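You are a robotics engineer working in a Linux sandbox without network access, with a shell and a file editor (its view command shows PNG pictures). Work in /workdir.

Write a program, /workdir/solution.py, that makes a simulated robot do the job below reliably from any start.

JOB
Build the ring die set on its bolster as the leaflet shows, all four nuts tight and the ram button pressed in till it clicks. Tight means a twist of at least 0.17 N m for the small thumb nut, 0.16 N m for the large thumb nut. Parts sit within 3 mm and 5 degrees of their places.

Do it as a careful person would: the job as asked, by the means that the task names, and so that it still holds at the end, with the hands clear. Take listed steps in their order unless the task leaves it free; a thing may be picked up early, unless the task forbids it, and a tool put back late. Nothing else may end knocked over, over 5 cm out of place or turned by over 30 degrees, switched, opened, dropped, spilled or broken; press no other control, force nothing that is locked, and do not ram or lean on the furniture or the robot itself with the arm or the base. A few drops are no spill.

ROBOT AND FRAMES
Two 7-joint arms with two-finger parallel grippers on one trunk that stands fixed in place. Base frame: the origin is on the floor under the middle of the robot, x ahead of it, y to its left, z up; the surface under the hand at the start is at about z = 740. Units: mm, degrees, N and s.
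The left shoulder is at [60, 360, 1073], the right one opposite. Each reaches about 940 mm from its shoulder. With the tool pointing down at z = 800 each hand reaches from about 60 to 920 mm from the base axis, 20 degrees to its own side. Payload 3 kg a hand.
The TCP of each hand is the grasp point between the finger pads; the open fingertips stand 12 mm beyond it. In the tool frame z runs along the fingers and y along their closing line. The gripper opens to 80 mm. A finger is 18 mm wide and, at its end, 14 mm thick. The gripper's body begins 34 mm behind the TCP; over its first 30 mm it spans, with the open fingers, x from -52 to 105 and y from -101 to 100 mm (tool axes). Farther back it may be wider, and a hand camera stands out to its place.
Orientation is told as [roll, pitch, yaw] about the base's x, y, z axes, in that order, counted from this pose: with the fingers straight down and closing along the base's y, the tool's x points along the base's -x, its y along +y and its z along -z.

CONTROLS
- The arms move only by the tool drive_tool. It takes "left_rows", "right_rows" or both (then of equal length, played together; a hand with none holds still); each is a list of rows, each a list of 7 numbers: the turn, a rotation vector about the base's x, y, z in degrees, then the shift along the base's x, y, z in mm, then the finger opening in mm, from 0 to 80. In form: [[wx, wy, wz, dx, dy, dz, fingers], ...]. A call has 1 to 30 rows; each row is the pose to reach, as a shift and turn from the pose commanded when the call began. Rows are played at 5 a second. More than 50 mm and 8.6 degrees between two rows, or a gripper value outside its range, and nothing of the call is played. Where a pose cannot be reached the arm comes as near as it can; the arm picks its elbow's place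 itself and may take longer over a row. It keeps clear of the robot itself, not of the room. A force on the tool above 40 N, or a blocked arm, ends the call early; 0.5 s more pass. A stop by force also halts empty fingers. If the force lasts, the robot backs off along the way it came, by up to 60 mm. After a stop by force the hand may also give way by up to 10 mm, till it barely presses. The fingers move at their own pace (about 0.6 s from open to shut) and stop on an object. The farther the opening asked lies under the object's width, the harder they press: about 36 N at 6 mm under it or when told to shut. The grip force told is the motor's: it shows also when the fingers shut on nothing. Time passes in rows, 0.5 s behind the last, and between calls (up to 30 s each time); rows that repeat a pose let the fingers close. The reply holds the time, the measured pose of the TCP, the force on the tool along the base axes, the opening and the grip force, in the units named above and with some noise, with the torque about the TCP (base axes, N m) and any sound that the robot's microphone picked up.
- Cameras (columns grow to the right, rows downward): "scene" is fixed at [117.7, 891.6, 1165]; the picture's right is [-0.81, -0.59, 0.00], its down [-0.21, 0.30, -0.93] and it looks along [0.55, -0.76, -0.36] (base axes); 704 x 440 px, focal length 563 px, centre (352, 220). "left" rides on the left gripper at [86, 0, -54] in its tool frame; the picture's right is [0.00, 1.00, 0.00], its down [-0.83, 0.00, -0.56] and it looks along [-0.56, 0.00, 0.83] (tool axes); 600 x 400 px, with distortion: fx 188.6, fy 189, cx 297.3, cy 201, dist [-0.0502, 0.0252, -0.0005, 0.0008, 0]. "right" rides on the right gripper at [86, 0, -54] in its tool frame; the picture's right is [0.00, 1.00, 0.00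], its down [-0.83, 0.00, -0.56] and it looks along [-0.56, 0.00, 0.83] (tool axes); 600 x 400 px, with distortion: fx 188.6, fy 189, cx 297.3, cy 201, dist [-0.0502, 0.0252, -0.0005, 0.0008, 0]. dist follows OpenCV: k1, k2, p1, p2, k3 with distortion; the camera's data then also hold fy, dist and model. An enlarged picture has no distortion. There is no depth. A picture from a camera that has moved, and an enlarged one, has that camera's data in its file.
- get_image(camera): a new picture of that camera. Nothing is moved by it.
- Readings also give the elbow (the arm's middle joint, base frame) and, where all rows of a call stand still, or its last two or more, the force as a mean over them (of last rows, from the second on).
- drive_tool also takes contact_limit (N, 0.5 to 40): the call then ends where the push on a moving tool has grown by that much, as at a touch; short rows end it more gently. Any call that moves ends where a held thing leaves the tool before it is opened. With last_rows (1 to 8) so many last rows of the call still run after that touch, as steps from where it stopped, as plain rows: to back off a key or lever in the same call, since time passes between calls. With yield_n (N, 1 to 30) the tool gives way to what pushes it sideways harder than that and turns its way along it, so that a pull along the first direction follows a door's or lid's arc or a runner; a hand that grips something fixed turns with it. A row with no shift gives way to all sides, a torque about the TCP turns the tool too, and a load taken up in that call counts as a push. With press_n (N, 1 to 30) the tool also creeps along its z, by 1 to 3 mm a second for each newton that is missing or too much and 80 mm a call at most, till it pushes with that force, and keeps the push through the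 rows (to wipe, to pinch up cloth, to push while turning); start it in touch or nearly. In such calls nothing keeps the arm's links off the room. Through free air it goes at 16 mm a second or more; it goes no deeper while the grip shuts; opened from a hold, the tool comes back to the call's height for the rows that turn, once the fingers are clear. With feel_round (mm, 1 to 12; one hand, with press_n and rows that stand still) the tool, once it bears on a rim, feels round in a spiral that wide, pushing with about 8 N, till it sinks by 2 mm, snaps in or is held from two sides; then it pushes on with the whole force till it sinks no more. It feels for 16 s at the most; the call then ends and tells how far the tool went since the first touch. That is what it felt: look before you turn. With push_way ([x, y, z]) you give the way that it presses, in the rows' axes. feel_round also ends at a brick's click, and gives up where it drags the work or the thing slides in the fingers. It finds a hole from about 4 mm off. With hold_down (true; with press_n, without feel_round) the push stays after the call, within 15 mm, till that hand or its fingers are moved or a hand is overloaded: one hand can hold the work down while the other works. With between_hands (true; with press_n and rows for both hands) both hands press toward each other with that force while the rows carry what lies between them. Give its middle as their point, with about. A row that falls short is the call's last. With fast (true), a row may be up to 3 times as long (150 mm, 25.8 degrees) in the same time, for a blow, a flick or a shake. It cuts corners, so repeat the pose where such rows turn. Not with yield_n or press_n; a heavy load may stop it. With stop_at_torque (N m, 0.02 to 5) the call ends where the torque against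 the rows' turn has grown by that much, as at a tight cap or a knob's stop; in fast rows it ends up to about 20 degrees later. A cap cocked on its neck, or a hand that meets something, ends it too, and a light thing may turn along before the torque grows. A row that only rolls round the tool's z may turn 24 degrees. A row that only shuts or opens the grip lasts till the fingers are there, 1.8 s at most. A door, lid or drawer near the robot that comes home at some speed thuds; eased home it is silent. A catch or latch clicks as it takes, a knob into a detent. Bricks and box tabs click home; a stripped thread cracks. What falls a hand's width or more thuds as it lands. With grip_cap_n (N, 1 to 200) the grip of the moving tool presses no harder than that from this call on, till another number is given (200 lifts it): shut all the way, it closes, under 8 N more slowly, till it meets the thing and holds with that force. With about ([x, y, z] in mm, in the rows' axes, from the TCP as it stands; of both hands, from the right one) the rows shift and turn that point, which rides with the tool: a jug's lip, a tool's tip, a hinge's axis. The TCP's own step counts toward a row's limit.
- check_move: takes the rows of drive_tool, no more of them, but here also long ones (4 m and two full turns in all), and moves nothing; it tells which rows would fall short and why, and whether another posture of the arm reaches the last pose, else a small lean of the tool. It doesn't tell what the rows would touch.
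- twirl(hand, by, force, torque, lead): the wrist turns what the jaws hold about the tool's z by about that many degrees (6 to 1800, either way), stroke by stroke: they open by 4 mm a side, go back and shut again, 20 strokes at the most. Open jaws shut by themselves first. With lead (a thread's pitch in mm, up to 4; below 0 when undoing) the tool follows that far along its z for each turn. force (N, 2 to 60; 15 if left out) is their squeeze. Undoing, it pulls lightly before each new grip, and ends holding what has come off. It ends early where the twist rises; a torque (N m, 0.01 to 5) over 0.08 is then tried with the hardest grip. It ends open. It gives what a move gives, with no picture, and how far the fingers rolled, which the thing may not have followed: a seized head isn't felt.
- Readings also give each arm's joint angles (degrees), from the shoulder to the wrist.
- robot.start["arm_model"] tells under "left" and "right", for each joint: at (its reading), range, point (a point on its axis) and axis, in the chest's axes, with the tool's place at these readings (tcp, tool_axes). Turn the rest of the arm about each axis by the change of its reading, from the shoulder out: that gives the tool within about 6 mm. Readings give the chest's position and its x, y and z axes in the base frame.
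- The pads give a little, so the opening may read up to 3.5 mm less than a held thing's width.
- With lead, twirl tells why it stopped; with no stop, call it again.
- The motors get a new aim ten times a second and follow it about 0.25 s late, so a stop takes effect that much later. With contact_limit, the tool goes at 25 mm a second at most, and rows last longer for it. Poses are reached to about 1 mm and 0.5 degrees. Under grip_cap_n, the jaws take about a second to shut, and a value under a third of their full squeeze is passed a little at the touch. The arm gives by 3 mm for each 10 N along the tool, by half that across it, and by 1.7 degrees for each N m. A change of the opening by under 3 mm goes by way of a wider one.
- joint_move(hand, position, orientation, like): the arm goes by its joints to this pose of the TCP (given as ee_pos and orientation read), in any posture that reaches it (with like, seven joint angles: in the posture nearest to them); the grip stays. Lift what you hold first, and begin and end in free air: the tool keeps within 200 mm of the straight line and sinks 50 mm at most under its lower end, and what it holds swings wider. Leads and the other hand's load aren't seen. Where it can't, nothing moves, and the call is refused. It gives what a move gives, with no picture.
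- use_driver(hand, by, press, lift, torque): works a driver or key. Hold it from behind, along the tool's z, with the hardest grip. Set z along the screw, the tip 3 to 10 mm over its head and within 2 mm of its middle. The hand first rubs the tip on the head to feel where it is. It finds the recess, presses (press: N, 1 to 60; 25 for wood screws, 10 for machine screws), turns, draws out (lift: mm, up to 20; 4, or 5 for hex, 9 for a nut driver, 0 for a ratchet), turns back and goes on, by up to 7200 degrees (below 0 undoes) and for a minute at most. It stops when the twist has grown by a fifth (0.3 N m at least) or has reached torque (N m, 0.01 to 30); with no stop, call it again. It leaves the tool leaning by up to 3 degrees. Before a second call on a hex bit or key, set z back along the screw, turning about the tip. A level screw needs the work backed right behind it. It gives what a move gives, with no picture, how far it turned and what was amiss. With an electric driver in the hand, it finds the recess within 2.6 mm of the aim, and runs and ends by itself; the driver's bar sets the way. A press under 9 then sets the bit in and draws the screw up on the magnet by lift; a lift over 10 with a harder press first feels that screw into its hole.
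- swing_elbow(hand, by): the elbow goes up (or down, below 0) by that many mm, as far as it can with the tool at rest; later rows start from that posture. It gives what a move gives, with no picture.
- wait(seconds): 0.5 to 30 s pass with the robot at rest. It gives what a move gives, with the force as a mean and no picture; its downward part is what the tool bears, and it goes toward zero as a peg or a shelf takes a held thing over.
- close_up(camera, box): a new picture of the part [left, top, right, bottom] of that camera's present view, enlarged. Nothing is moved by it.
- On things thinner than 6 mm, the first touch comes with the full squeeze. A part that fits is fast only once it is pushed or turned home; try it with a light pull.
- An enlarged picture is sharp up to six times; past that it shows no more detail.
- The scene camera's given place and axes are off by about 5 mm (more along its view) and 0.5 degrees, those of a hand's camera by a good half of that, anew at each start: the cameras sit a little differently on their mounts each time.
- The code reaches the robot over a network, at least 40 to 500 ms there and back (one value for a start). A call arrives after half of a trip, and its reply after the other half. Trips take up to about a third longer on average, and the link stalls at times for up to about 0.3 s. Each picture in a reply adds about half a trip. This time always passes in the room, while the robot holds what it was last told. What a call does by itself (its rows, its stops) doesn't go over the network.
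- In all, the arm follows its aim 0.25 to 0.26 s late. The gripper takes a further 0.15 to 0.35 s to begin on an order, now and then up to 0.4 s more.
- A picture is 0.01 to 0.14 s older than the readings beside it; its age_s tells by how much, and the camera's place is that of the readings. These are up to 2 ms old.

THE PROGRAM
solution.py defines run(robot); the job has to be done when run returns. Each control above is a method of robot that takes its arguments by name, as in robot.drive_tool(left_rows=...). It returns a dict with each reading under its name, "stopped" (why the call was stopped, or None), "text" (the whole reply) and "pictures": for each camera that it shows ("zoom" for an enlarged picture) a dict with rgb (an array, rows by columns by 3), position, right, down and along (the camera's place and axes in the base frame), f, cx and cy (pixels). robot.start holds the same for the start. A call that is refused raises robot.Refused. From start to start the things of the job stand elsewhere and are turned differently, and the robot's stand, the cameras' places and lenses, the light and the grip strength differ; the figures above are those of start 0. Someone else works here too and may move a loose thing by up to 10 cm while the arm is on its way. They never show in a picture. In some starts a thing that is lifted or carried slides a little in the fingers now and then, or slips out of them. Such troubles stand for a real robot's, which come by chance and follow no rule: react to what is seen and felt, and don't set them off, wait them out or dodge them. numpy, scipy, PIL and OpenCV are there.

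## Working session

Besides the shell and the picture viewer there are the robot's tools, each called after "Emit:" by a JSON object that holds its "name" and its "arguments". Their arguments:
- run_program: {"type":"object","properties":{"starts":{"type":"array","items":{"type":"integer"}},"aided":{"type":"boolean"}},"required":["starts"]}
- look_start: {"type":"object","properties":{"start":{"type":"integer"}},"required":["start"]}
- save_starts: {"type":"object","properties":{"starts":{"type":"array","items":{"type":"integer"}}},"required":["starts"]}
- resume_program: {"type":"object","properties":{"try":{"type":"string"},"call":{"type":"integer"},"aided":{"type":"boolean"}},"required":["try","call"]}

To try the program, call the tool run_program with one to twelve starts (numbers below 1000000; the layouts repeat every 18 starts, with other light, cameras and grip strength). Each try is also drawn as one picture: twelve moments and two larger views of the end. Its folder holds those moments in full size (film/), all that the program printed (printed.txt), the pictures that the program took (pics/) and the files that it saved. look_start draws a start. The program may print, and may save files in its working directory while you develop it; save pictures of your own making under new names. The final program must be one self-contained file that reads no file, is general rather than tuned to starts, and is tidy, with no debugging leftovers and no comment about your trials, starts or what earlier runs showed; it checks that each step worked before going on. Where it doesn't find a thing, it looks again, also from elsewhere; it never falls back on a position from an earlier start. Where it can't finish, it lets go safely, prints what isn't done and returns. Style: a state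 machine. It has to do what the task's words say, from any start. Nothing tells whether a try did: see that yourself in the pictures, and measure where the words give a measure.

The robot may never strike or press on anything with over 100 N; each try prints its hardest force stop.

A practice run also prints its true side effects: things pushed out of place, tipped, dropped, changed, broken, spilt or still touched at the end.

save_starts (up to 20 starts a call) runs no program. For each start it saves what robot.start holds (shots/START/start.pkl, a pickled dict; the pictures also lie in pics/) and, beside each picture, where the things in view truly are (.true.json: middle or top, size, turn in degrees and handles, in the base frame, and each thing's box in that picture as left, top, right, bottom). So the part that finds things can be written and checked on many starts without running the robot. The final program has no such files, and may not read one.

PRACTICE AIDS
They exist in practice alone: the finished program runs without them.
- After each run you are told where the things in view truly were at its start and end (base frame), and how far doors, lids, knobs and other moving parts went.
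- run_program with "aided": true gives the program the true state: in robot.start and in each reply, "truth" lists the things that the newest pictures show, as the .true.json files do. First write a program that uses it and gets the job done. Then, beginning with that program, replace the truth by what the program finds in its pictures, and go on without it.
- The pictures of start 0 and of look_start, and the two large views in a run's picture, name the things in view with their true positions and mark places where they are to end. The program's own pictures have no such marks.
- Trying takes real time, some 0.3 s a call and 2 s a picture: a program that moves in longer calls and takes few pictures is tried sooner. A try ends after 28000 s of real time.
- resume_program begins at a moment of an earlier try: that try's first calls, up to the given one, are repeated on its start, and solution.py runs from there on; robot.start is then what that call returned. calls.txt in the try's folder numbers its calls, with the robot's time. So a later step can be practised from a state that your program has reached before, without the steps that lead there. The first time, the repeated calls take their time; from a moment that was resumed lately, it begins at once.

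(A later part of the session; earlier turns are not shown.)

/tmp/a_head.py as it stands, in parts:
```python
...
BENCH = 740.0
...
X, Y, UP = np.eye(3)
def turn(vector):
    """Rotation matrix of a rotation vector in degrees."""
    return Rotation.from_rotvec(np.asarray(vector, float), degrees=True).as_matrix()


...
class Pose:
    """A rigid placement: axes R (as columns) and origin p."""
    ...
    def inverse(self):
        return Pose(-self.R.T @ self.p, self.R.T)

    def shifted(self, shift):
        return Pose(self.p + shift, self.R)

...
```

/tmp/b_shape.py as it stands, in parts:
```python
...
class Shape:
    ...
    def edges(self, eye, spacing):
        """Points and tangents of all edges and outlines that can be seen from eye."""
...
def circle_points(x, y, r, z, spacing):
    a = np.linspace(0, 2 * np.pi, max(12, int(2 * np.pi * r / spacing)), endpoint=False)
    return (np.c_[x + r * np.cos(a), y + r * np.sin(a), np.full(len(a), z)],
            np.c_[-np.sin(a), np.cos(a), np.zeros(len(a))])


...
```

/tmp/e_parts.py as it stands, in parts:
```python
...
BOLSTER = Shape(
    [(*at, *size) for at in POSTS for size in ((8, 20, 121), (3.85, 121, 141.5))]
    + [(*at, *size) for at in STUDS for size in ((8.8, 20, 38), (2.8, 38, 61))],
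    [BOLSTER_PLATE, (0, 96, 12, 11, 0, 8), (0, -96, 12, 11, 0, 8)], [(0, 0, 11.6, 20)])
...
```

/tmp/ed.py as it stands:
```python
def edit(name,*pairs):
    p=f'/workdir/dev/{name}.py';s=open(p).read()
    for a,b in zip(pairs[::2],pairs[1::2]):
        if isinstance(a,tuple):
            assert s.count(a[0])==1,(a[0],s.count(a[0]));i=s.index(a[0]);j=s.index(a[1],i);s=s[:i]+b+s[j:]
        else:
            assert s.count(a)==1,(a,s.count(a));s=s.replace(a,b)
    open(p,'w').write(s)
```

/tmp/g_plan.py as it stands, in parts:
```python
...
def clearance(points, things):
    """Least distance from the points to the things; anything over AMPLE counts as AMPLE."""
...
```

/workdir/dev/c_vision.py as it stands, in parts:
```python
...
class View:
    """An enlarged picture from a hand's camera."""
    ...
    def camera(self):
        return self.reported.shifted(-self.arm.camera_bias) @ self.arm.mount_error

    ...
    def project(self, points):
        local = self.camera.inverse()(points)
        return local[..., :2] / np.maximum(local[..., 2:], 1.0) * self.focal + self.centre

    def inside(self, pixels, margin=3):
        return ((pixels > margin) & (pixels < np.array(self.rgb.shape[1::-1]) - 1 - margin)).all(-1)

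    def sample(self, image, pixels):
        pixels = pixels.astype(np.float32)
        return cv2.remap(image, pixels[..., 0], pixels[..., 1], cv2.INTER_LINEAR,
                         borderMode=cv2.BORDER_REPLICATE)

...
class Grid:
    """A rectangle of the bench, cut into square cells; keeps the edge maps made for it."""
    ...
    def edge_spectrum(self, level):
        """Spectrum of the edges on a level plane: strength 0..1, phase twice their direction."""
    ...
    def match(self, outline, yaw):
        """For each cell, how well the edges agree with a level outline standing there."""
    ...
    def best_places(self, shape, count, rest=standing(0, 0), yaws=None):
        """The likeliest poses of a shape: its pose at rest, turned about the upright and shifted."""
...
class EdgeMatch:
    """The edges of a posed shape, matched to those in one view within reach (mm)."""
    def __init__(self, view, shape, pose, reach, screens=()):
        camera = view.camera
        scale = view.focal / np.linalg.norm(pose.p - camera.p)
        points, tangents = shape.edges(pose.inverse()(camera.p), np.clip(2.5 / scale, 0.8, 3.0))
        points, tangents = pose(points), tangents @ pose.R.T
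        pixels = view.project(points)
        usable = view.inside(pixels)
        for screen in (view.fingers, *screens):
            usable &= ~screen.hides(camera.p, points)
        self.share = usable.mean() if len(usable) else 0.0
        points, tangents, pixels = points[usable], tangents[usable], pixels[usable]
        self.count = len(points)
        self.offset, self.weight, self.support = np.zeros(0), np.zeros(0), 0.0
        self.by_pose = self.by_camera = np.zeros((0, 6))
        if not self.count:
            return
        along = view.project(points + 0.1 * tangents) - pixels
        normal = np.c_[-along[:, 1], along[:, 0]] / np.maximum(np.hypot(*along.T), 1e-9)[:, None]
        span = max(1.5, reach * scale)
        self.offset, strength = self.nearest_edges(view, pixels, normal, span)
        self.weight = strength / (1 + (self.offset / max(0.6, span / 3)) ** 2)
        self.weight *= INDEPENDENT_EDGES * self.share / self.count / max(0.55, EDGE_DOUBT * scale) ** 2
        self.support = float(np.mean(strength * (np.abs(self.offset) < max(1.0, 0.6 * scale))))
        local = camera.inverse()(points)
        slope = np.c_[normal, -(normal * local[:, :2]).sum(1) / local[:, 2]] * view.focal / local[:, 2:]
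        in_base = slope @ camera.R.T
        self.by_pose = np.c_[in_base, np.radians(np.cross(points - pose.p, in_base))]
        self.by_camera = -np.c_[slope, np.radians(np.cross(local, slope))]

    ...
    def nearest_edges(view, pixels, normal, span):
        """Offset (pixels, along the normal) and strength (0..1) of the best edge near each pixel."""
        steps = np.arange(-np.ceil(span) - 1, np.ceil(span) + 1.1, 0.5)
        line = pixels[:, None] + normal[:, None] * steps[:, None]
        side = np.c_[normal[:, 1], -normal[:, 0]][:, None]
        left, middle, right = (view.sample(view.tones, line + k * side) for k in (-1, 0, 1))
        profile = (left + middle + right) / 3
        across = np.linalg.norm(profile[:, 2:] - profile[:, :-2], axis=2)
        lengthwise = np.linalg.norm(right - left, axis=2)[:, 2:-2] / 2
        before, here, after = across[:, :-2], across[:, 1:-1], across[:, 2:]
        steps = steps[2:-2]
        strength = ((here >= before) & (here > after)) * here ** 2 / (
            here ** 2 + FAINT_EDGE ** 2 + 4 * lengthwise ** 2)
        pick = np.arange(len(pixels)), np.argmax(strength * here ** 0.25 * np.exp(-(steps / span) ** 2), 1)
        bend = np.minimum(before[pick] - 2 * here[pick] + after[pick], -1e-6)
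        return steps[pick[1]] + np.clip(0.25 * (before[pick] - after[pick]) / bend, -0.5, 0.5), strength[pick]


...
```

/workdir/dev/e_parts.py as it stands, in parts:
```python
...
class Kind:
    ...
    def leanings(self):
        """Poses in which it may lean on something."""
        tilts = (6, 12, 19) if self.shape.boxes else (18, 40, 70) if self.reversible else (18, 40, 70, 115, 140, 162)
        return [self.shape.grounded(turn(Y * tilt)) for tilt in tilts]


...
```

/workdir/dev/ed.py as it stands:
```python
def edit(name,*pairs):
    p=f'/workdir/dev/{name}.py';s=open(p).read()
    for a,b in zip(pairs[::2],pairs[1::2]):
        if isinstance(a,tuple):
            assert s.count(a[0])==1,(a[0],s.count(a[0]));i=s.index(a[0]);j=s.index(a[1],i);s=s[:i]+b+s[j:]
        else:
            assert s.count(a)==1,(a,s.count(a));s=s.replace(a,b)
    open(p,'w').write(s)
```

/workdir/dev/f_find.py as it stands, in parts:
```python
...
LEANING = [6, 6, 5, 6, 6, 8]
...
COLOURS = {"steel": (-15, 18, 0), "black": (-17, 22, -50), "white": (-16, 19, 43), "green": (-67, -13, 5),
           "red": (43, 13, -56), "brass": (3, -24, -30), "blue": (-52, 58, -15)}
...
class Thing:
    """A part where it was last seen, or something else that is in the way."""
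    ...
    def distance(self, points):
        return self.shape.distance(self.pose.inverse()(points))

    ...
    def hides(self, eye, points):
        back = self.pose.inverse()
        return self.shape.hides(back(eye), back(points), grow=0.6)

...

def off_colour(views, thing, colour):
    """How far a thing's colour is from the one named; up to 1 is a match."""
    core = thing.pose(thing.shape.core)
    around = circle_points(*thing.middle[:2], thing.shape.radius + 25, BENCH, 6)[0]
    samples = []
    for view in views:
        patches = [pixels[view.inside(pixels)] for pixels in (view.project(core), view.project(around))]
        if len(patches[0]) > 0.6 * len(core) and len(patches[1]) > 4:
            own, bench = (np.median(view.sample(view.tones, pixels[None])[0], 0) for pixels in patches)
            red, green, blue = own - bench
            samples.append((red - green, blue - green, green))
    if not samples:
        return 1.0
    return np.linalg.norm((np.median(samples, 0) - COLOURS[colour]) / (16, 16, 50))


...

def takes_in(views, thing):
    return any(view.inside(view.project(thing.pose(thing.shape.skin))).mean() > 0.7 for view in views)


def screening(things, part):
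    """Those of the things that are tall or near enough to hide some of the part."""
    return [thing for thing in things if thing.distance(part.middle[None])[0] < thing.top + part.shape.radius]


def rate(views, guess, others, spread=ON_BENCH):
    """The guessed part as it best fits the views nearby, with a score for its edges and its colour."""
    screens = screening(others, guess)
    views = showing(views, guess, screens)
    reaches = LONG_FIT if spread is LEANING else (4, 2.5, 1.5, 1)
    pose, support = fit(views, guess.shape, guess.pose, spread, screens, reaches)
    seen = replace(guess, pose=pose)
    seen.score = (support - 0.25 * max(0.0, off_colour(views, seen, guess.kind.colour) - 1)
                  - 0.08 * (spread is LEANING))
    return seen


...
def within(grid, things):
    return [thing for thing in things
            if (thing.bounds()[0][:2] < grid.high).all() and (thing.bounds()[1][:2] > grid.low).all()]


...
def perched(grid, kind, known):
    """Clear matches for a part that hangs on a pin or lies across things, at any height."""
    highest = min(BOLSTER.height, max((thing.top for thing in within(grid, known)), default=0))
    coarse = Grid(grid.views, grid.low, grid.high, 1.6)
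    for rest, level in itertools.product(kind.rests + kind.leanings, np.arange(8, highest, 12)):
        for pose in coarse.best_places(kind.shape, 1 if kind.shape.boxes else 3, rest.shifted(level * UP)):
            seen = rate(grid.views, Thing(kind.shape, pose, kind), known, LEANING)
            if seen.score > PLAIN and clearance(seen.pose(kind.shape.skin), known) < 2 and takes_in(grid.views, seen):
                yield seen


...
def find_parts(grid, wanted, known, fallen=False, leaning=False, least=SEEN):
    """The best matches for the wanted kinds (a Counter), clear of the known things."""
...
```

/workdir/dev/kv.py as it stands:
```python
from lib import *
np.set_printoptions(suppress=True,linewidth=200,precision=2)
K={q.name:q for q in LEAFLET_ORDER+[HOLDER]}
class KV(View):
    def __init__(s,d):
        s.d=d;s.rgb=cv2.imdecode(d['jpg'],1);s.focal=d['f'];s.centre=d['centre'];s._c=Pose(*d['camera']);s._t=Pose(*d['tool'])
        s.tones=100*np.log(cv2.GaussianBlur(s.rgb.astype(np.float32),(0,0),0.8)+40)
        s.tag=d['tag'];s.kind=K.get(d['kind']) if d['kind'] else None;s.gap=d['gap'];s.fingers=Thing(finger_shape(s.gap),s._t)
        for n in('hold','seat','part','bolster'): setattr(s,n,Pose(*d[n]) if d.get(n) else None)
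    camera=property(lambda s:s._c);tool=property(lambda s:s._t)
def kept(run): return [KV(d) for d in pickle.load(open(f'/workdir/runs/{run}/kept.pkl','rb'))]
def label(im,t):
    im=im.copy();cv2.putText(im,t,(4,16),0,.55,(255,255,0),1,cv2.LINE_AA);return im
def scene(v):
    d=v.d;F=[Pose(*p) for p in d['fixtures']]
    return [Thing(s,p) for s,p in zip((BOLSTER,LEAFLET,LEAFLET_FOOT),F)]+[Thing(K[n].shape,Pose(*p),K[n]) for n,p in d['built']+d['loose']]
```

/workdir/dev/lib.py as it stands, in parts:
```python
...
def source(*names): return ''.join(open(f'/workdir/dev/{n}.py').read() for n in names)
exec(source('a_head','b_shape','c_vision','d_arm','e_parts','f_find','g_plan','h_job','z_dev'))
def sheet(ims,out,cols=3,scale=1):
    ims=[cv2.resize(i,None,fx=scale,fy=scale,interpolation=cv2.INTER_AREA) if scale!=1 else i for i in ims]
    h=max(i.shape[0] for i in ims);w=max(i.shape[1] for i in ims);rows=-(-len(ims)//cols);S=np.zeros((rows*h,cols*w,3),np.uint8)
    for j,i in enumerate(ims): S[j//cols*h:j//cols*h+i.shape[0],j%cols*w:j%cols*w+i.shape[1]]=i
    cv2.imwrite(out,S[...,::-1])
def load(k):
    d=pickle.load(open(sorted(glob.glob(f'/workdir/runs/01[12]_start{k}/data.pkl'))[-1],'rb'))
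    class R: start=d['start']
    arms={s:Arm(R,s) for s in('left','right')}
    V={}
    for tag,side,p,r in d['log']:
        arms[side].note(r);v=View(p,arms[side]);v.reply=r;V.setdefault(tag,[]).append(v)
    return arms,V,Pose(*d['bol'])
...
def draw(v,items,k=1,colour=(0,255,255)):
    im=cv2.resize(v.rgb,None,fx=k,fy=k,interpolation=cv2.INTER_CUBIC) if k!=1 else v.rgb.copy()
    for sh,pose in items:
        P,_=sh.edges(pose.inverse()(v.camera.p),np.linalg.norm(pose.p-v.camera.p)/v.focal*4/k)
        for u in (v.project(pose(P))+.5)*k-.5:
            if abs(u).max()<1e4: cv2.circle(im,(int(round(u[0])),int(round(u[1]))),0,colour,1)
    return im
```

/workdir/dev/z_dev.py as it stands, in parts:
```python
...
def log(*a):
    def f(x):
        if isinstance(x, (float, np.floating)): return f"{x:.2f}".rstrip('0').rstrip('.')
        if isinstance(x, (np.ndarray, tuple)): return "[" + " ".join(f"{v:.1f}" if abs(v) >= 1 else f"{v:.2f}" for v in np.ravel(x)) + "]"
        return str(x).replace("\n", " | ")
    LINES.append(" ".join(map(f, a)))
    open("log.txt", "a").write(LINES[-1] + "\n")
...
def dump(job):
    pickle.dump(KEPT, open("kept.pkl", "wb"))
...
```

View /workdir/pics/m.png

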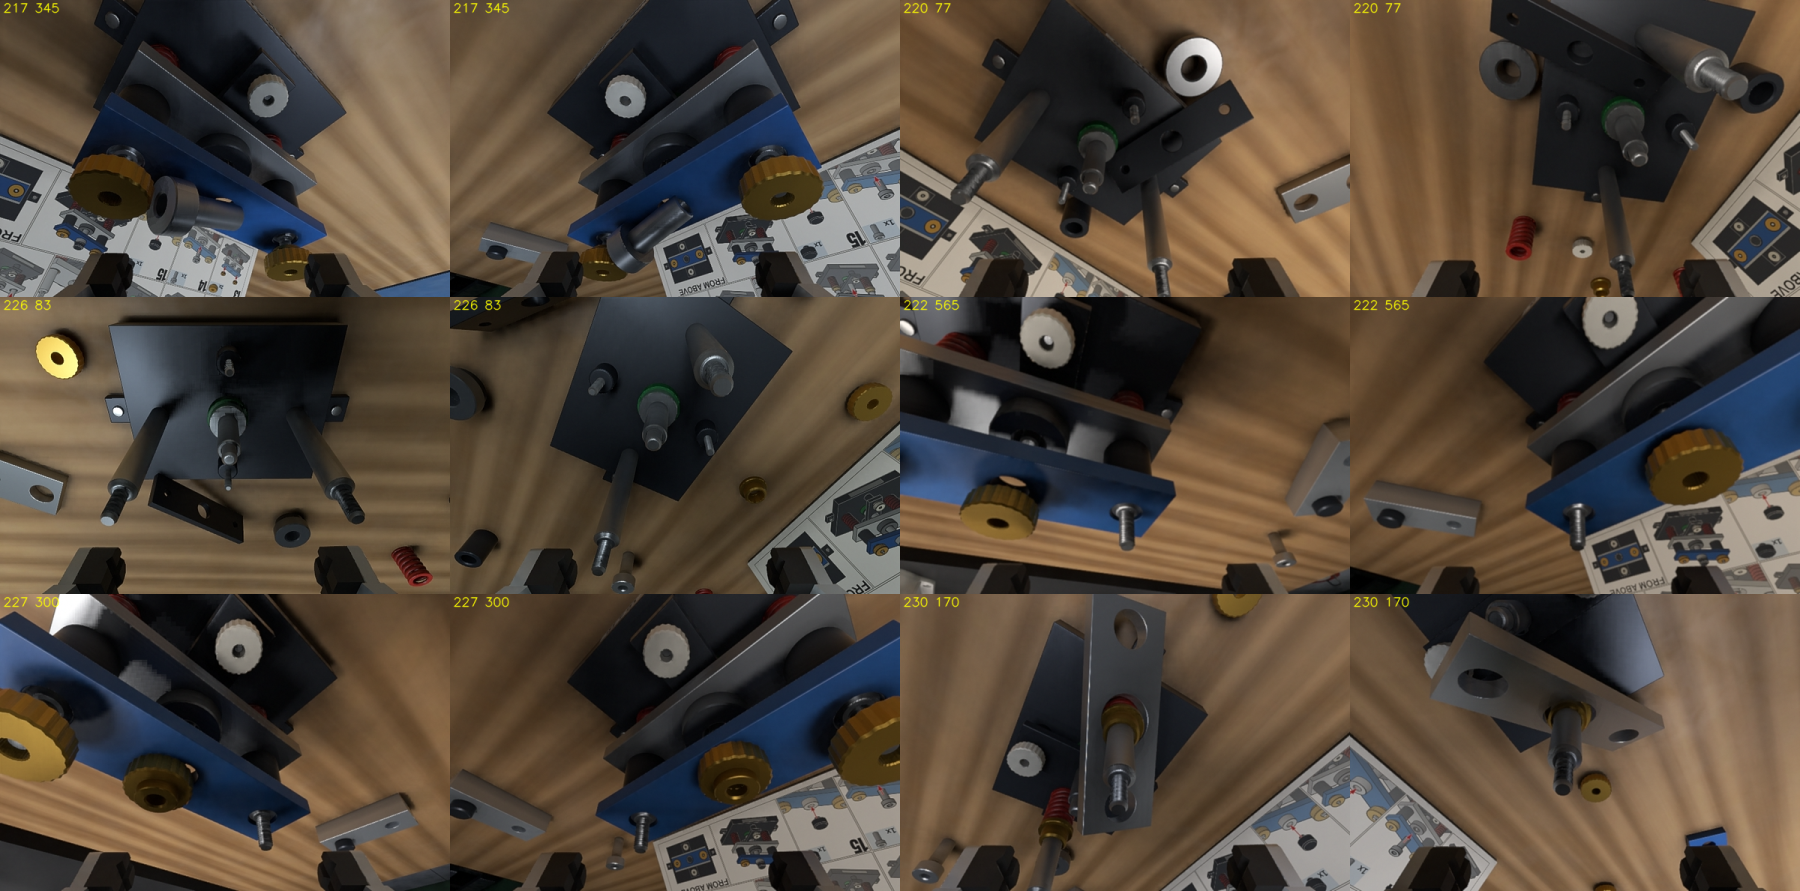

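```bash
cd /workdir/dev; cat > /tmp/e.py <<'E'
from ed import edit
edit('c_vision','''    def sample(self, image, pixels):
        pixels = pixels.astype(np.float32)
        return cv2.remap(image, pixels''','''    def sees(self, points, screens=(), margin=3):
        """Which of the points are in the picture and not behind one of the screens."""
        seen = self.inside(self.project(points), margin)
        for screen in screens if seen.any() else ():
            seen &= ~screen.hides(self.camera.p, points)
        return seen

    def sample(self, pixels):
        pixels = pixels.astype(np.float32)
        return cv2.remap(self.tones, pixels''',
'''        pixels = view.project(points)
        usable = view.inside(pixels)
        for screen in (view.fingers, *screens):
            usable &= ~screen.hides(camera.p, points)
        self.share = usable.mean() if len(usable) else 0.0
        points, tangents, pixels = points[usable], tangents[usable], pixels[usable]
''','''        usable = view.sees(points, (view.fingers, *screens))
        self.share = usable.mean() if len(usable) else 0.0
        points, tangents = points[usable], tangents[usable]
        pixels = view.project(points)
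''','view.sample(view.tones, line + k * side)','view.sample(line + k * side)')
edit('f_find',('def off_colour(','def takes_in('),'''def off_colour(views, thing, colour, screens=()):
    """How far a thing's colour is from the one named; up to 1 is a match."""
    def tone(view, points):
        return np.median(view.sample(view.project(points)[None])[0], 0)

    core = thing.pose(thing.shape.core)
    rings = [circle_points(*thing.middle[:2], thing.shape.radius + gap, BENCH, 6)[0] for gap in (25, 100)]
    samples = []
    for view in views:
        benches = (ring[view.sees(ring, screens)] for ring in rings)
        own, bench = core[view.sees(core)], next((points for points in benches if len(points) > 4), None)
        if len(own) > 0.6 * len(core) and bench is not None:
            red, green, blue = tone(view, own) - tone(view, bench)
            samples.append((red - green, blue - green, green))
    if not samples:
        return 1.0
    return np.linalg.norm((np.median(samples, 0) - COLOURS[colour]) / (16, 16, 50))


def showing(views, thing, screens=()):
    """The views that show the middle of a thing or, if that is hidden by a pin, most of what is round it."""
    middle = thing.middle + 8 * UP
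    ring = circle_points(*middle[:2], thing.shape.radius, middle[2], np.inf)[0]
    return [view for view in views
            if view.sees(middle[None], screens, -15)[0] or view.sees(ring, screens, -15).mean() > 0.5]


''','view.inside(view.project(thing.pose(thing.shape.skin))).mean()','view.sees(thing.pose(thing.shape.skin)).mean()',
'off_colour(views, seen, guess.kind.colour)','off_colour(views, seen, guess.kind.colour, screens)',
'''    coarse = Grid(grid.views, grid.low, grid.high, 1.6)
''','''    coarse, yaws = Grid(grid.views, grid.low, grid.high, 2), np.arange(0, 360, 6 if kind.shape.boxes else 15)
''','''        for pose in coarse.best_places(kind.shape, 1 if kind.shape.boxes else 3, rest.shifted(level * UP)):
''','''        for pose in coarse.best_places(kind.shape, 2, rest.shifted(level * UP), yaws):
''')
edit('e_parts','tilts = (6, 12, 19) if self.shape.boxes else (18, 40, 70) if self.reversible else (18, 40, 70, 115, 140, 162)\n','''tilts = (6, 13, 22, 34) if self.shape.boxes else (18, 40, 70, 115, 140, 162)[:3 if self.reversible else None]
''')
E
./r /tmp/e.py; cat > /tmp/a.py <<'E'
from kv import *
import re
for k in map(int,sys.argv[1:]):
    run=f'027_start{k}';L=open(f'/workdir/runs/{run}/log.txt').read().split('\n');n=max(i for i,l in enumerate(L) if l.startswith('DROP'))
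    V=[v for v in kept(run) if v.tag=='search' and v.d['line']>n];V=V[:2];line=V[0].d['line']
    l=next(l for l in L[line:] if l.startswith('SEARCH'));place=np.array(re.match(r'SEARCH \[(.*?)\]',l)[1].split(),float);r=65
    kind=V[0].kind;known=scene(V[0]);t0=time.time();grid=Grid(V,place-r-30,place+r+30,.8)
    F=find_parts(grid,Counter([kind]),known,True,True)
    print(k,kind.name,[l for l in L[n:] if l.startswith('TRUE')][-1:],'->',*[f'{t.middle.round()} t{t.pose.tilt:.0f} {t.score:.2f};' for t in F],round(time.time()-t0),'cam',[v.camera.p.round() for v in V])
E
./r /tmp/a.py 217 220 222 & ./r /tmp/a.py 227 230 226; wait
```

```text
227 large thumb nut [] -> [609.  92. 869.] t180 0.54; 50 cam [array([697., 126., 946.]), array([529., 125., 945.])]
217 upper punch ['TRUE upper punch [614.0 71.0 873.0] rel [-0.57 -14.6 133.0] tilt 74 yaw 0 [853.0, 894.0]'] -> 56 cam [array([526.,  11., 949.]), array([526., 160., 949.])]
220 clamp strap ['TRUE clamp strap [572.0 79.0 773.0] rel [-42.7 44.3 33.0] tilt 149 yaw -104 [759.0, 786.0]'] -> [617.  97. 764.] t0 0.34; 33 cam [array([520., -16., 964.]), array([562., 107., 963.])]
230 die plate ['TRUE die plate [665.0 194.0 797.0] rel [-0.21 59.4 57.0] tilt 38 yaw -64 [746.0, 848.0]'] -> 49 cam [array([630., 258., 961.]), array([629., 140., 962.])]
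222 large thumb nut [] -> [609.  86. 873.] t1 0.61; 35 cam [array([717.,  67., 938.]), array([529.,  95., 939.])]
226 clamp strap ['TRUE clamp strap [511.0 211.0 768.0] rel [-103.9 26.1 28.0] tilt 103 yaw -5 [740.0, 796.0]'] -> 32 cam [array([703., 190., 969.]), array([589., 257., 969.])]
```

```bash
cd /workdir/dev; cat > /tmp/a.py <<'E'
from kv import *
import re
ims=[]
for k,mid,tilts,yaws in ((217,(614,71,873),(70,74,80),range(0,360,30)),(220,(572,79,773),(20,31),range(0,360,15)),(230,(665,194,797),(38,),(-64,116))):
    run=f'027_start{k}';L=open(f'/workdir/runs/{run}/log.txt').read().split('\n');n=max(i for i,l in enumerate(L) if l.startswith('DROP'))
    V=[v for v in kept(run) if v.tag=='search' and v.d['line']>n][:2]
    kind=V[0].kind;known=scene(V[0]);R=[]
    for t in tilts:
      for y in yaws:
       for roll in ((0,) if k!=220 else (-25,0,25)):
        p=Pose(mid,turn(UP*y)@turn(Y*(t if not roll else 8))@turn(X*roll))@Pose((0,0,-kind.shape.height/2))
        R.append(rate(V,Thing(kind.shape,p,kind),known,LEANING))
    s=max(R,key=lambda t:t.score)
    print(k,round(s.score,2),s.middle,s.pose.tilt,s.pose.R[2],any(map(s.overlaps,known)),clearance(s.pose(s.shape.skin),known),takes_in(V,s),off_colour(V,s,kind.colour,screening(known,s)),[EdgeMatch(v,s.shape,s.pose,1,screening(known,s)).share for v in V])
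    ims+=[draw(v,[(s.shape,s.pose)]) for v in V]
sheet(ims,'/workdir/pics/m.png',2)
E
./r /tmp/a.py
```

```text
217 0.66 [613.43  61.   875.89] 74.57777032334192 [-0.96  0.    0.27] False -0.9584514746655941 True 0.5210339195946646 [np.float64(0.8588709677419355), np.float64(0.8375796178343949)]
220 0.56 [571.53  78.57 773.11] 29.601686183376984 [0.02 0.49 0.87] False -0.6745087336336155 True 0.6044915424611523 [np.float64(0.9416342412451362), np.float64(0.784)]
230 0.1 [665.13 193.21 795.62] 33.86399335112003 [-0.56  0.04  0.83] True -3.1885540931745027 True 0.6407299199251254 [np.float64(0.920892494929006), np.float64(0.8631578947368421)]
```

View /workdir/pics/m.png

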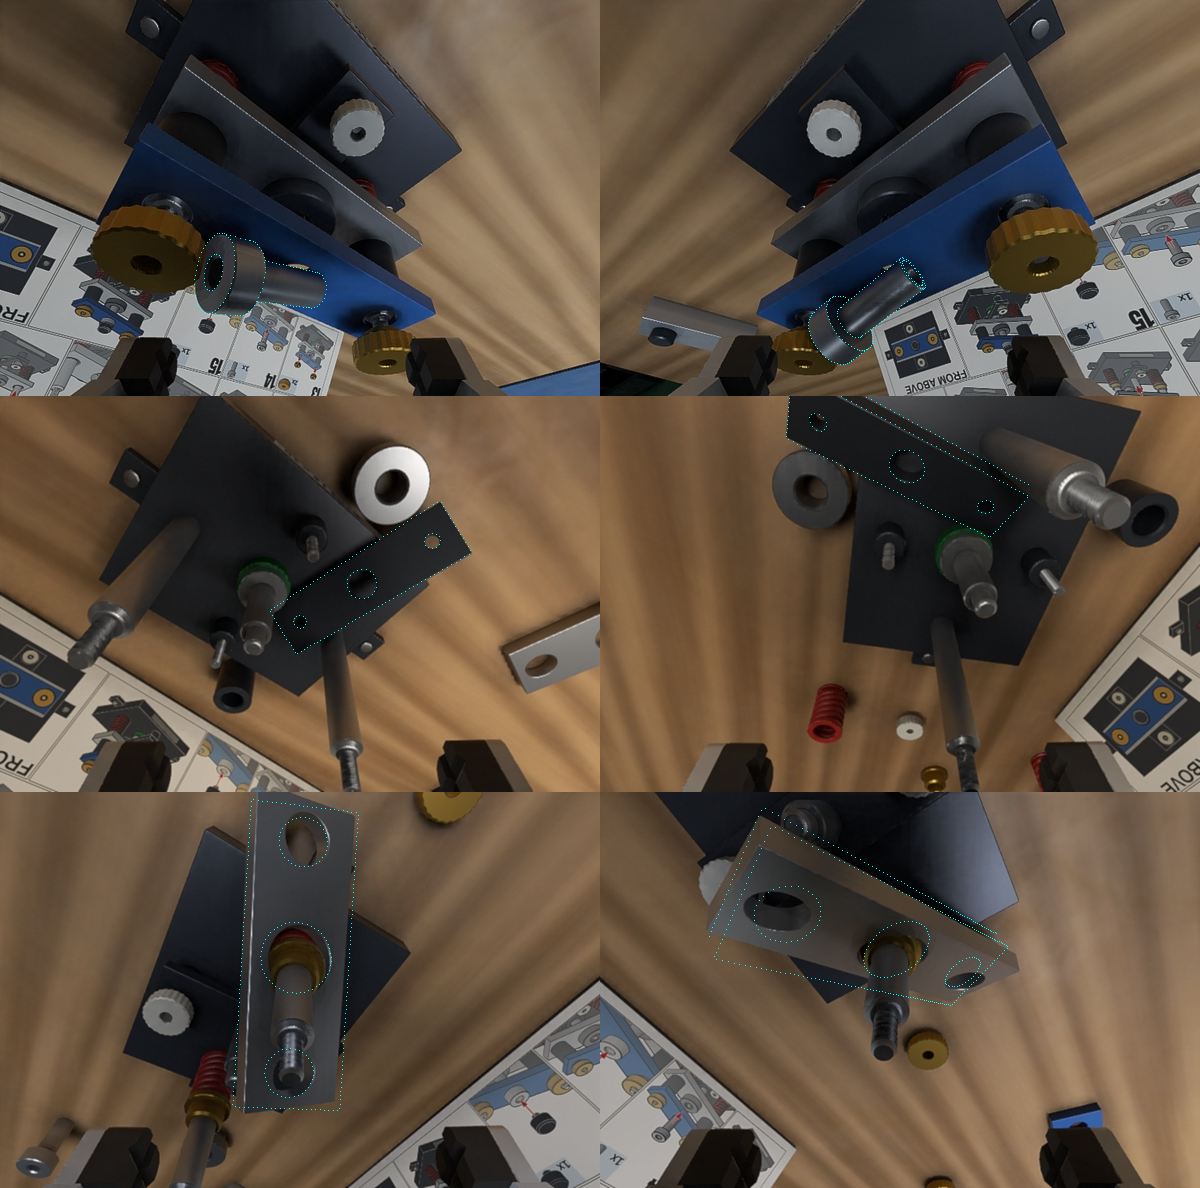

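```bash
cd /workdir/dev; cat > t10.py <<'E'
# builds the set of near searches with the true place of the part
from kv import *
import re
S=[]
for run in sorted(os.listdir('/workdir/runs')):
    if not re.match('02[17]_',run): continue
    V=pickle.load(open(f'/workdir/runs/{run}/kept.pkl','rb'));L=open(f'/workdir/runs/{run}/log.txt').read().split('\n');G={}
    for d in V:
        if d['tag']=='search': G.setdefault(d['line'],[]).append(d)
    last=None
    for line,ds in G.items():
        l=next(l for l in L[line:] if l.startswith('SEARCH'));m=re.match(r'SEARCH \[(.*?)\] (\d+) \d+ (\[.*?\])(.*)',l)
        if m[2]!='65': continue
        place=np.array(m[1].split(),float);name=ds[0]['kind'];drop=max([i for i in range(line) if L[i].startswith('DROP')],default=-1)
        if drop<0 or any(x.startswith(('put down','gripped','slid ')) for x in L[drop:line]): continue
        T=[re.match(r'TRUE (.*?) \[(.*?)\] rel \[(.*?)\] tilt (\d+)',x) for x in L[drop:line+1] if x.startswith('TRUE '+name)]
        T=[(np.array(t[2].split(),float),int(t[4]),np.array(t[3].split(),float)) for t in T];T=[t for t in T if np.abs(t[0][:2]-place).max()<80][-1:]
        if T and drop!=last:
            last=drop;S.append(dict(run=run,line=line,ds=ds,place=place,true=T[0][0],tilt=T[0][1],name=name));print(len(S)-1,run[-3:],name,T[0][2],T[0][1],'|',m[4][:60])
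pickle.dump(S,open('/tmp/set.pkl','wb'))
E
./r t10.py
```

```text
0 198 pressure pad [-141.8 -131.6    5. ] 180 |  pressure pad [522.8 3.0 745.0] 0 0.78
1 198 clamp strap [-0.5  2.1 55. ] 14 | 
2 199 die spring [ -67.1 -148.1   14. ] 90 |  die spring [544.6 -62.2 754.0] 90 0.39
3 199 die plate [-142.2  -37.1    6. ] 0 |  stop collar [416.9 87.7 757.5] 0 0.88 die plate [473.1 48.0
4 199 stop collar [108.8 -39.9  17. ] 0 |  stop collar [724.1 44.9 757.5] 0 0.74
5 199 stop collar [-42.2 -47.1  37. ] 0 |  stop collar [573.4 38.0 777.5] 0 0.46
6 201 core rod [ -31.2 -162.3    8. ] 95 |  small thumb nut [577.2 -92.6 749.2] 0 0.71 core rod [575.7 
7 201 pressure pad [-37.3 116.7   5. ] 180 |  pressure pad [578.2 202.5 745.0] 0 0.64
8 202 ring die [-1.1 -2.  85. ] 16 | 
9 206 pressure pad [-121.    -9.1    5. ] 0 |  pressure pad [493.3 -123.4 745.0] 0 0.88
10 206 clamp strap [-120.    56.9   15. ] 10 |  clamp strap [468.4 -54.9 744.0] 0 0.37
11 208 die spring [-47.2 -55.1  41. ] 180 |  die spring [568.3 130.9 781.0] 0 0.65
12 208 guide bush [ -20.  -122.1    8. ] 0 |  guide bush [595.2 62.5 746.3] 0 0.7
13 210 clamp strap [-48.3 -25.8  37. ] 90 | 
14 212 clamp strap [ 0.97  2.6  55.  ] 15 | 
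15 213 die plate [ 16.1 168.9  16. ] 173 | 
16 216 stop collar [184.6  -4.5  15. ] 90 |  stop collar [850.7 129.5 755.0] 90 0.6
17 216 stop collar [ -13.4 -125.5   17. ] 0 |  stop collar [652.1 8.6 757.5] 0 0.63
18 217 stop collar [-132.6  -15.9   17. ] 0 |  stop collar [481.5 71.1 757.5] 0 0.81
19 217 top plate [-119.9   97.1    5. ] 180 |  top plate [495.1 183.0 745.0] 0 0.9
20 217 upper punch [ -0.57 -14.6  133.  ] 74 | 
21 220 clamp strap [-42.7  44.3  33. ] 149 |  clamp strap [616.5 97.4 764.0] 0 0.34
22 222 guide bush [-28.3 -31.   33. ] 110 |  guide bush [586.3 52.2 773.8] 107 0.34
23 222 ring die [  94.4 -214.2   12. ] 180 |  ring die [710.3 -128.8 750.1] 180 0.68
24 222 top plate [-103.8  211.2    5. ] 180 |  top plate [511.1 296.1 745.0] 0 0.92
25 224 die spring [165.7 -59.2  14. ] 90 |  die spring [780.8 -174.3 754.0] 90 0.46
26 224 die spring [-140.3  -74.8   14. ] 90 | 
27 224 guide bush [-171.3  -79.7    8. ] 0 |  guide bush [444.4 -194.9 746.3] 0 0.69
28 224 die plate [-1.1 59.1 45. ] 29 |  die plate [614.2 -56.5 784.8] 28.9 0.72
29 226 clamp strap [-103.9   26.1   28. ] 103 | 
30 229 upper punch [ -41.6 -113.    24. ] 0 |  upper punch [673.0 21.7 775.3] 0 0.48
31 230 die plate [-0.21 59.4  57.  ] 38 | 
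32 232 top plate [-173.2   82.1    5. ] 0 |  top plate [491.7 166.7 745.0] 0 0.93 large thumb nut [448.7
33 232 upper punch [-110.  -276.9   24. ] 180 |  upper punch [555.3 -191.5 753.7] 180 0.66
34 232 ram button [  -4.1 -132.8   10. ] 42 |  ram button [660.2 -49.0 751.6] 38.37 0.6
```

```bash
cd /workdir/dev; cat > t11.py <<'E'
from kv import *
STEP=float(os.environ.get('STEP',3));TOP=int(os.environ.get('TOP',40))
def attitudes(kind):
    if kind.shape.boxes:
        return [turn(UP*yaw)@turn(Y*pitch)@turn(X*roll) for yaw in range(0,180,6) for pitch in range(-40,41,8) for roll in (0,-20,20,-40,40)]
    return [turn(UP*yaw)@turn(Y*tilt) for tilt in range(0,91 if kind.reversible else 181,15) for yaw in np.linspace(0,360,1+int(23*np.sin(np.radians(tilt))),endpoint=False)]
def best_anywhere(grid,shape,axes_list,height,count):
    levels=grid.step*np.arange(fft.next_fast_len(int((height+40)/grid.step)))
    volume=fft.fft(np.stack([grid.edge_spectrum(l) for l in levels]),axis=0)
    found=[]
    for axes in axes_list:
        points,tangents=shape.edges(axes.T@(1e5*UP),grid.step/2)
        points,tangents=(points-shape.middle)@axes.T,tangents@axes.T
        level=np.abs(tangents[:,2])<.7;points,tangents=points[level],tangents[level]
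        phase=(tangents[:,1]-1j*tangents[:,0])**2;phase/=np.abs(phase)
        stamp=np.zeros(volume.shape,np.complex64)
        np.add.at(stamp,tuple((np.round(points[:,::-1]/grid.step).astype(int)%volume.shape).T),phase)
        score=fft.ifftn(volume*np.conj(fft.fftn(stamp))).real[:int(height/grid.step)]/len(points)
        for _ in range(2):
            i=np.unravel_index(score.argmax(),score.shape)
            found.append((score[i],Pose(np.r_[grid.low,BENCH]+grid.step*np.array(i[::-1])-axes@shape.middle,axes)))
            score[tuple(slice(max(0,k-6),k+7) for k in i)]=-1
    return sorted(found,key=lambda f:-f[0])
S=pickle.load(open('/tmp/set.pkl','rb'))
for n in map(int,sys.argv[1:]):
    c=S[n];V=[KV(d) for d in c['ds']];kind=V[0].kind;known=scene(V[0]);t0=time.time();place=c['place']
    grid=Grid(V,place-95,place+95,STEP)
    high=min(BOLSTER.height,max([t.top for t in within(grid,known)],default=0))+10
    F=best_anywhere(grid,kind.shape,attitudes(kind),high,TOP);t1=time.time()
    near=lambda p:np.linalg.norm(p(UP*kind.shape.height/2)-c['true'])<8
    rank=[i for i,(s,p) in enumerate(F) if near(p)][:3]
    G=(Thing(kind.shape,p,kind) for s,p in F)
    R=[rate(V,g,known,LEANING) for g in itertools.islice((g for g in G if takes_in(V,g)),TOP)]
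    ok=sorted([r for r in R if not any(map(r.overlaps,known))],key=lambda r:-r.score)
    print(n,kind.name,c['tilt'],'rank',rank,'of',len(F),'top %.2f'%F[0][0],'true',[round(float(F[i][0]),2) for i in rank[:1]],'best',[(round(float(r.score),2),bool(near(r.pose)),round(r.pose.tilt)) for r in ok[:2]],'false',round(max([r.score for r in ok if not near(r.pose)],default=0),2),'%.0f+%.0fs'%(t1-t0,time.time()-t1))
E
./r t11.py 1 8 10 13 14 15 20 > /tmp/o1 2>&1 & ./r t11.py 21 22 26 28 29 31 34 > /tmp/o2 2>&1; wait; cat /tmp/o1 /tmp/o2
```

```text
1 clamp strap 14 rank [894, 1186, 1225] of 3300 top 0.33 true [0.22] best [(0.08, False, 54), (0.07, False, 43)] false 0.08 13+5s
8 ring die 16 rank [] of 364 top 0.36 true [] best [] false 0 5+2s
10 clamp strap 10 rank [0, 1, 2] of 3300 top 0.54 true [0.54] best [(0.83, True, 10), (0.83, True, 10)] false 0.53 16+7s
13 clamp strap 90 rank [1053, 1337, 1480] of 3300 top 0.32 true [0.2] best [(0.29, False, 57), (0.29, False, 13)] false 0.29 15+4s
14 clamp strap 15 rank [2282] of 3300 top 0.31 true [0.15] best [(0.38, False, 56), (0.37, False, 56)] false 0.38 15+6s
15 die plate 173 rank [0, 1, 2] of 3300 top 0.47 true [0.47] best [(0.83, True, 7), (0.83, True, 7)] false 0.23 17+13s
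20 upper punch 74 rank [] of 364 top 0.61 true [] best [] false 0 3+5s
21 clamp strap 149 rank [0, 1, 2] of 3300 top 0.44 true [0.44] best [(0.61, True, 34), (0.61, True, 34)] false -0.02 12+4s
22 guide bush 110 rank [109, 139, 214] of 364 top 0.61 true [0.45] best [] false 0 2+5s
26 die spring 90 rank [26, 36, 37] of 206 top 0.63 true [0.44] best [(0.27, True, 83), (0.27, True, 87)] false -0.15 2+3s
28 die plate 29 rank [0, 1, 2] of 3300 top 0.47 true [0.47] best [(0.73, True, 29), (0.72, True, 29)] false -0.01 15+7s
29 clamp strap 103 rank [37, 57, 64] of 3300 top 0.38 true [0.33] best [(0.23, False, 53), (0.21, False, 56)] false 0.23 14+5s
31 die plate 38 rank [0, 1, 2] of 3300 top 0.39 true [0.39] best [(0.72, True, 38), (0.7, True, 38)] false 0.02 13+7s
34 ram button 42 rank [6, 16, 17] of 364 top 0.64 true [0.59] best [(0.55, True, 25), (0.51, True, 22)] false 0 2+3s
```

```bash
cd /workdir/dev; python3 - <<'E'
s=open('t11.py').read()
s=s.replace('''    found=[]
''','''    found=[]
    cells=np.r_[grid.low,BENCH]+grid.step*np.indices(volume.shape).reshape(3,-1).T[:,::-1]
    taken=np.any([t.distance(cells)<-1 for t in within(grid,known)]+[np.zeros(len(cells),bool)],0).reshape(volume.shape)
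    taken=fft.fftn(taken.astype(np.float32))
    def spectrum(points,values):
        stamp=np.zeros(volume.shape,np.complex64)
        np.add.at(stamp,tuple((np.round(points[:,::-1]/grid.step).astype(int)%volume.shape).T),values)
        return np.conj(fft.fftn(stamp))/len(points)
''')
a=s.index("        stamp=np.zeros(volume.shape,np.complex64)\n        np.add.at(stamp,tuple((np.round(points[:,::-1]/grid.step).astype(int)%volume.shape).T),phase)");b=s.index("        for _ in range(2)")
s=s[:a]+'''        score=fft.ifftn(volume*spectrum(points,phase)-(LAM*taken*spectrum((shape.core-shape.middle)@axes.T,1) if LAM else 0)).real[:int(height/grid.step)]
'''+s[b:]
s=s.replace("def attitudes",'''LAM=float(os.environ.get('LAM',0));MASK=float(os.environ.get('MASK',0))
_plan=View.plan
def plan(self,grid,level):
    tones,cov=_plan(self,grid,level)
    if MASK:
        if not hasattr(self,'mask'):
            self.mask=np.ones(self.rgb.shape[:2],np.float32)
            for t in within(grid,known):
                P=t.pose(t.shape.edges(t.pose.inverse()(self.camera.p),1)[0]);P=P[self.sees(P,[o for o in within(grid,known) if o is not t])]
                for u,d in zip(self.project(P),self.camera.inverse()(P)[:,2]): cv2.circle(self.mask,tuple(u.round().astype(int)),int(MASK*self.focal/d),0,-1)
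        camera=self.camera;lens=np.array([[self.focal,0,self.centre[0]],[0,self.focal,self.centre[1]],[0,0,1]])
        c2r=np.c_[X*grid.step,Y*grid.step,np.r_[grid.low,BENCH+level]-camera.p]
        cov=cov*cv2.warpPerspective(self.mask,lens@camera.R.T@c2r,grid.size,flags=cv2.INTER_LINEAR|cv2.WARP_INVERSE_MAP)
    return tones,cov
View.plan=plan
def attitudes''')
open('t11.py','w').write(s)
E
(LAM=2 ./r t11.py 8 20 22 26 34 1 14; LAM=2 STEP=2 ./r t11.py 8 20 22 26 34) > /tmp/o1 2>&1 & (MASK=2.5 ./r t11.py 8 20 22 26 34 1 14; MASK=2 LAM=2 STEP=2 ./r t11.py 8 20 22 26 34) > /tmp/o2 2>&1; wait; cat /tmp/o1; echo; cat /tmp/o2
```

```text
8 ring die 16 rank [] of 364 top 0.32 true [] best [(0.55, False, 128), (0.19, False, 75)] false 0.55 7+5s
20 upper punch 74 rank [] of 364 top 0.46 true [] best [(0.31, False, 89), (0.25, False, 2)] false 0.31 4+4s
22 guide bush 110 rank [23, 48, 69] of 364 top 0.52 true [0.45] best [(0.19, True, 100), (0.02, False, 90)] false 0.02 4+3s
26 die spring 90 rank [2, 5, 6] of 206 top 0.48 true [0.44] best [(0.33, True, 88), (0.32, True, 92)] false 0.18 3+3s
34 ram button 42 rank [0, 1, 2] of 364 top 0.59 true [0.59] best [(0.6, True, 39), (0.6, True, 39)] false 0 4+3s
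1 clamp strap 14 rank [500, 719, 764] of 3300 top 0.33 true [0.22] best [(0.19, False, 26), (0.08, False, 54)] false 0.19 29+8s
14 clamp strap 15 rank [2861, 3064] of 3300 top 0.30 true [0.1] best [(0.38, False, 56), (0.37, False, 56)] false 0.38 28+9s
8 ring die 16 rank [] of 364 top 0.32 true [] best [(0.67, False, 131), (0.66, False, 130)] false 0.67 14+6s
20 upper punch 74 rank [] of 364 top 0.46 true [] best [(0.28, False, 87), (0.27, False, 100)] false 0.28 15+5s
22 guide bush 110 rank [11, 17, 88] of 364 top 0.50 true [0.42] best [(0.39, True, 109), (0.27, True, 104)] false 0.08 11+4s
26 die spring 90 rank [0, 1, 4] of 206 top 0.42 true [0.42] best [(0.3, True, 80), (0.29, True, 89)] false 0.21 8+3s
34 ram button 42 rank [1, 2, 3] of 364 top 0.59 true [0.56] best [(0.62, True, 37), (0.6, True, 39)] false -0.08 12+3s

8 ring die 16 rank [] of 364 top 0.31 true [] best [(0.08, False, 107)] false 0.08 6+2s
20 upper punch 74 rank [] of 364 top 0.39 true [] best [(0.48, False, 96), (0.3, False, 88)] false 0.48 4+4s
22 guide bush 110 rank [1, 15, 23] of 364 top 0.46 true [0.46] best [(0.24, True, 103), (0.19, True, 100)] false 0.06 3+3s
26 die spring 90 rank [8, 33, 34] of 206 top 0.40 true [0.35] best [(0.33, True, 88), (0.32, True, 92)] false 0.13 2+2s
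34 ram button 42 rank [0, 1, 2] of 364 top 0.59 true [0.59] best [(0.6, True, 39), (0.6, True, 39)] false 0.15 3+3s
1 clamp strap 14 rank [1068, 1263, 1390] of 3300 top 0.29 true [0.18] best [(0.07, False, 43), (0.01, False, 52)] false 0.07 19+7s
14 clamp strap 15 rank [2374, 2521, 2746] of 3300 top 0.28 true [0.12] best [(0.39, False, 56), (0.37, False, 55)] false 0.39 20+7s
8 ring die 16 rank [] of 364 top 0.25 true [] best [(0.27, False, 77), (0.24, False, 99)] false 0.27 15+6s
20 upper punch 74 rank [] of 364 top 0.34 true [] best [(0.24, False, 86), (0.24, False, 76)] false 0.24 14+6s
22 guide bush 110 rank [1, 2, 39] of 364 top 0.42 true [0.42] best [(0.27, True, 104), (0.2, True, 103)] false 0.15 13+4s
26 die spring 90 rank [1, 4, 5] of 206 top 0.40 true [0.39] best [(0.3, True, 81), (0.29, True, 89)] false 0.17 8+3s
34 ram button 42 rank [0, 1, 2] of 364 top 0.56 true [0.56] best [(0.62, True, 37), (0.6, True, 39)] false 0 12+4s
```

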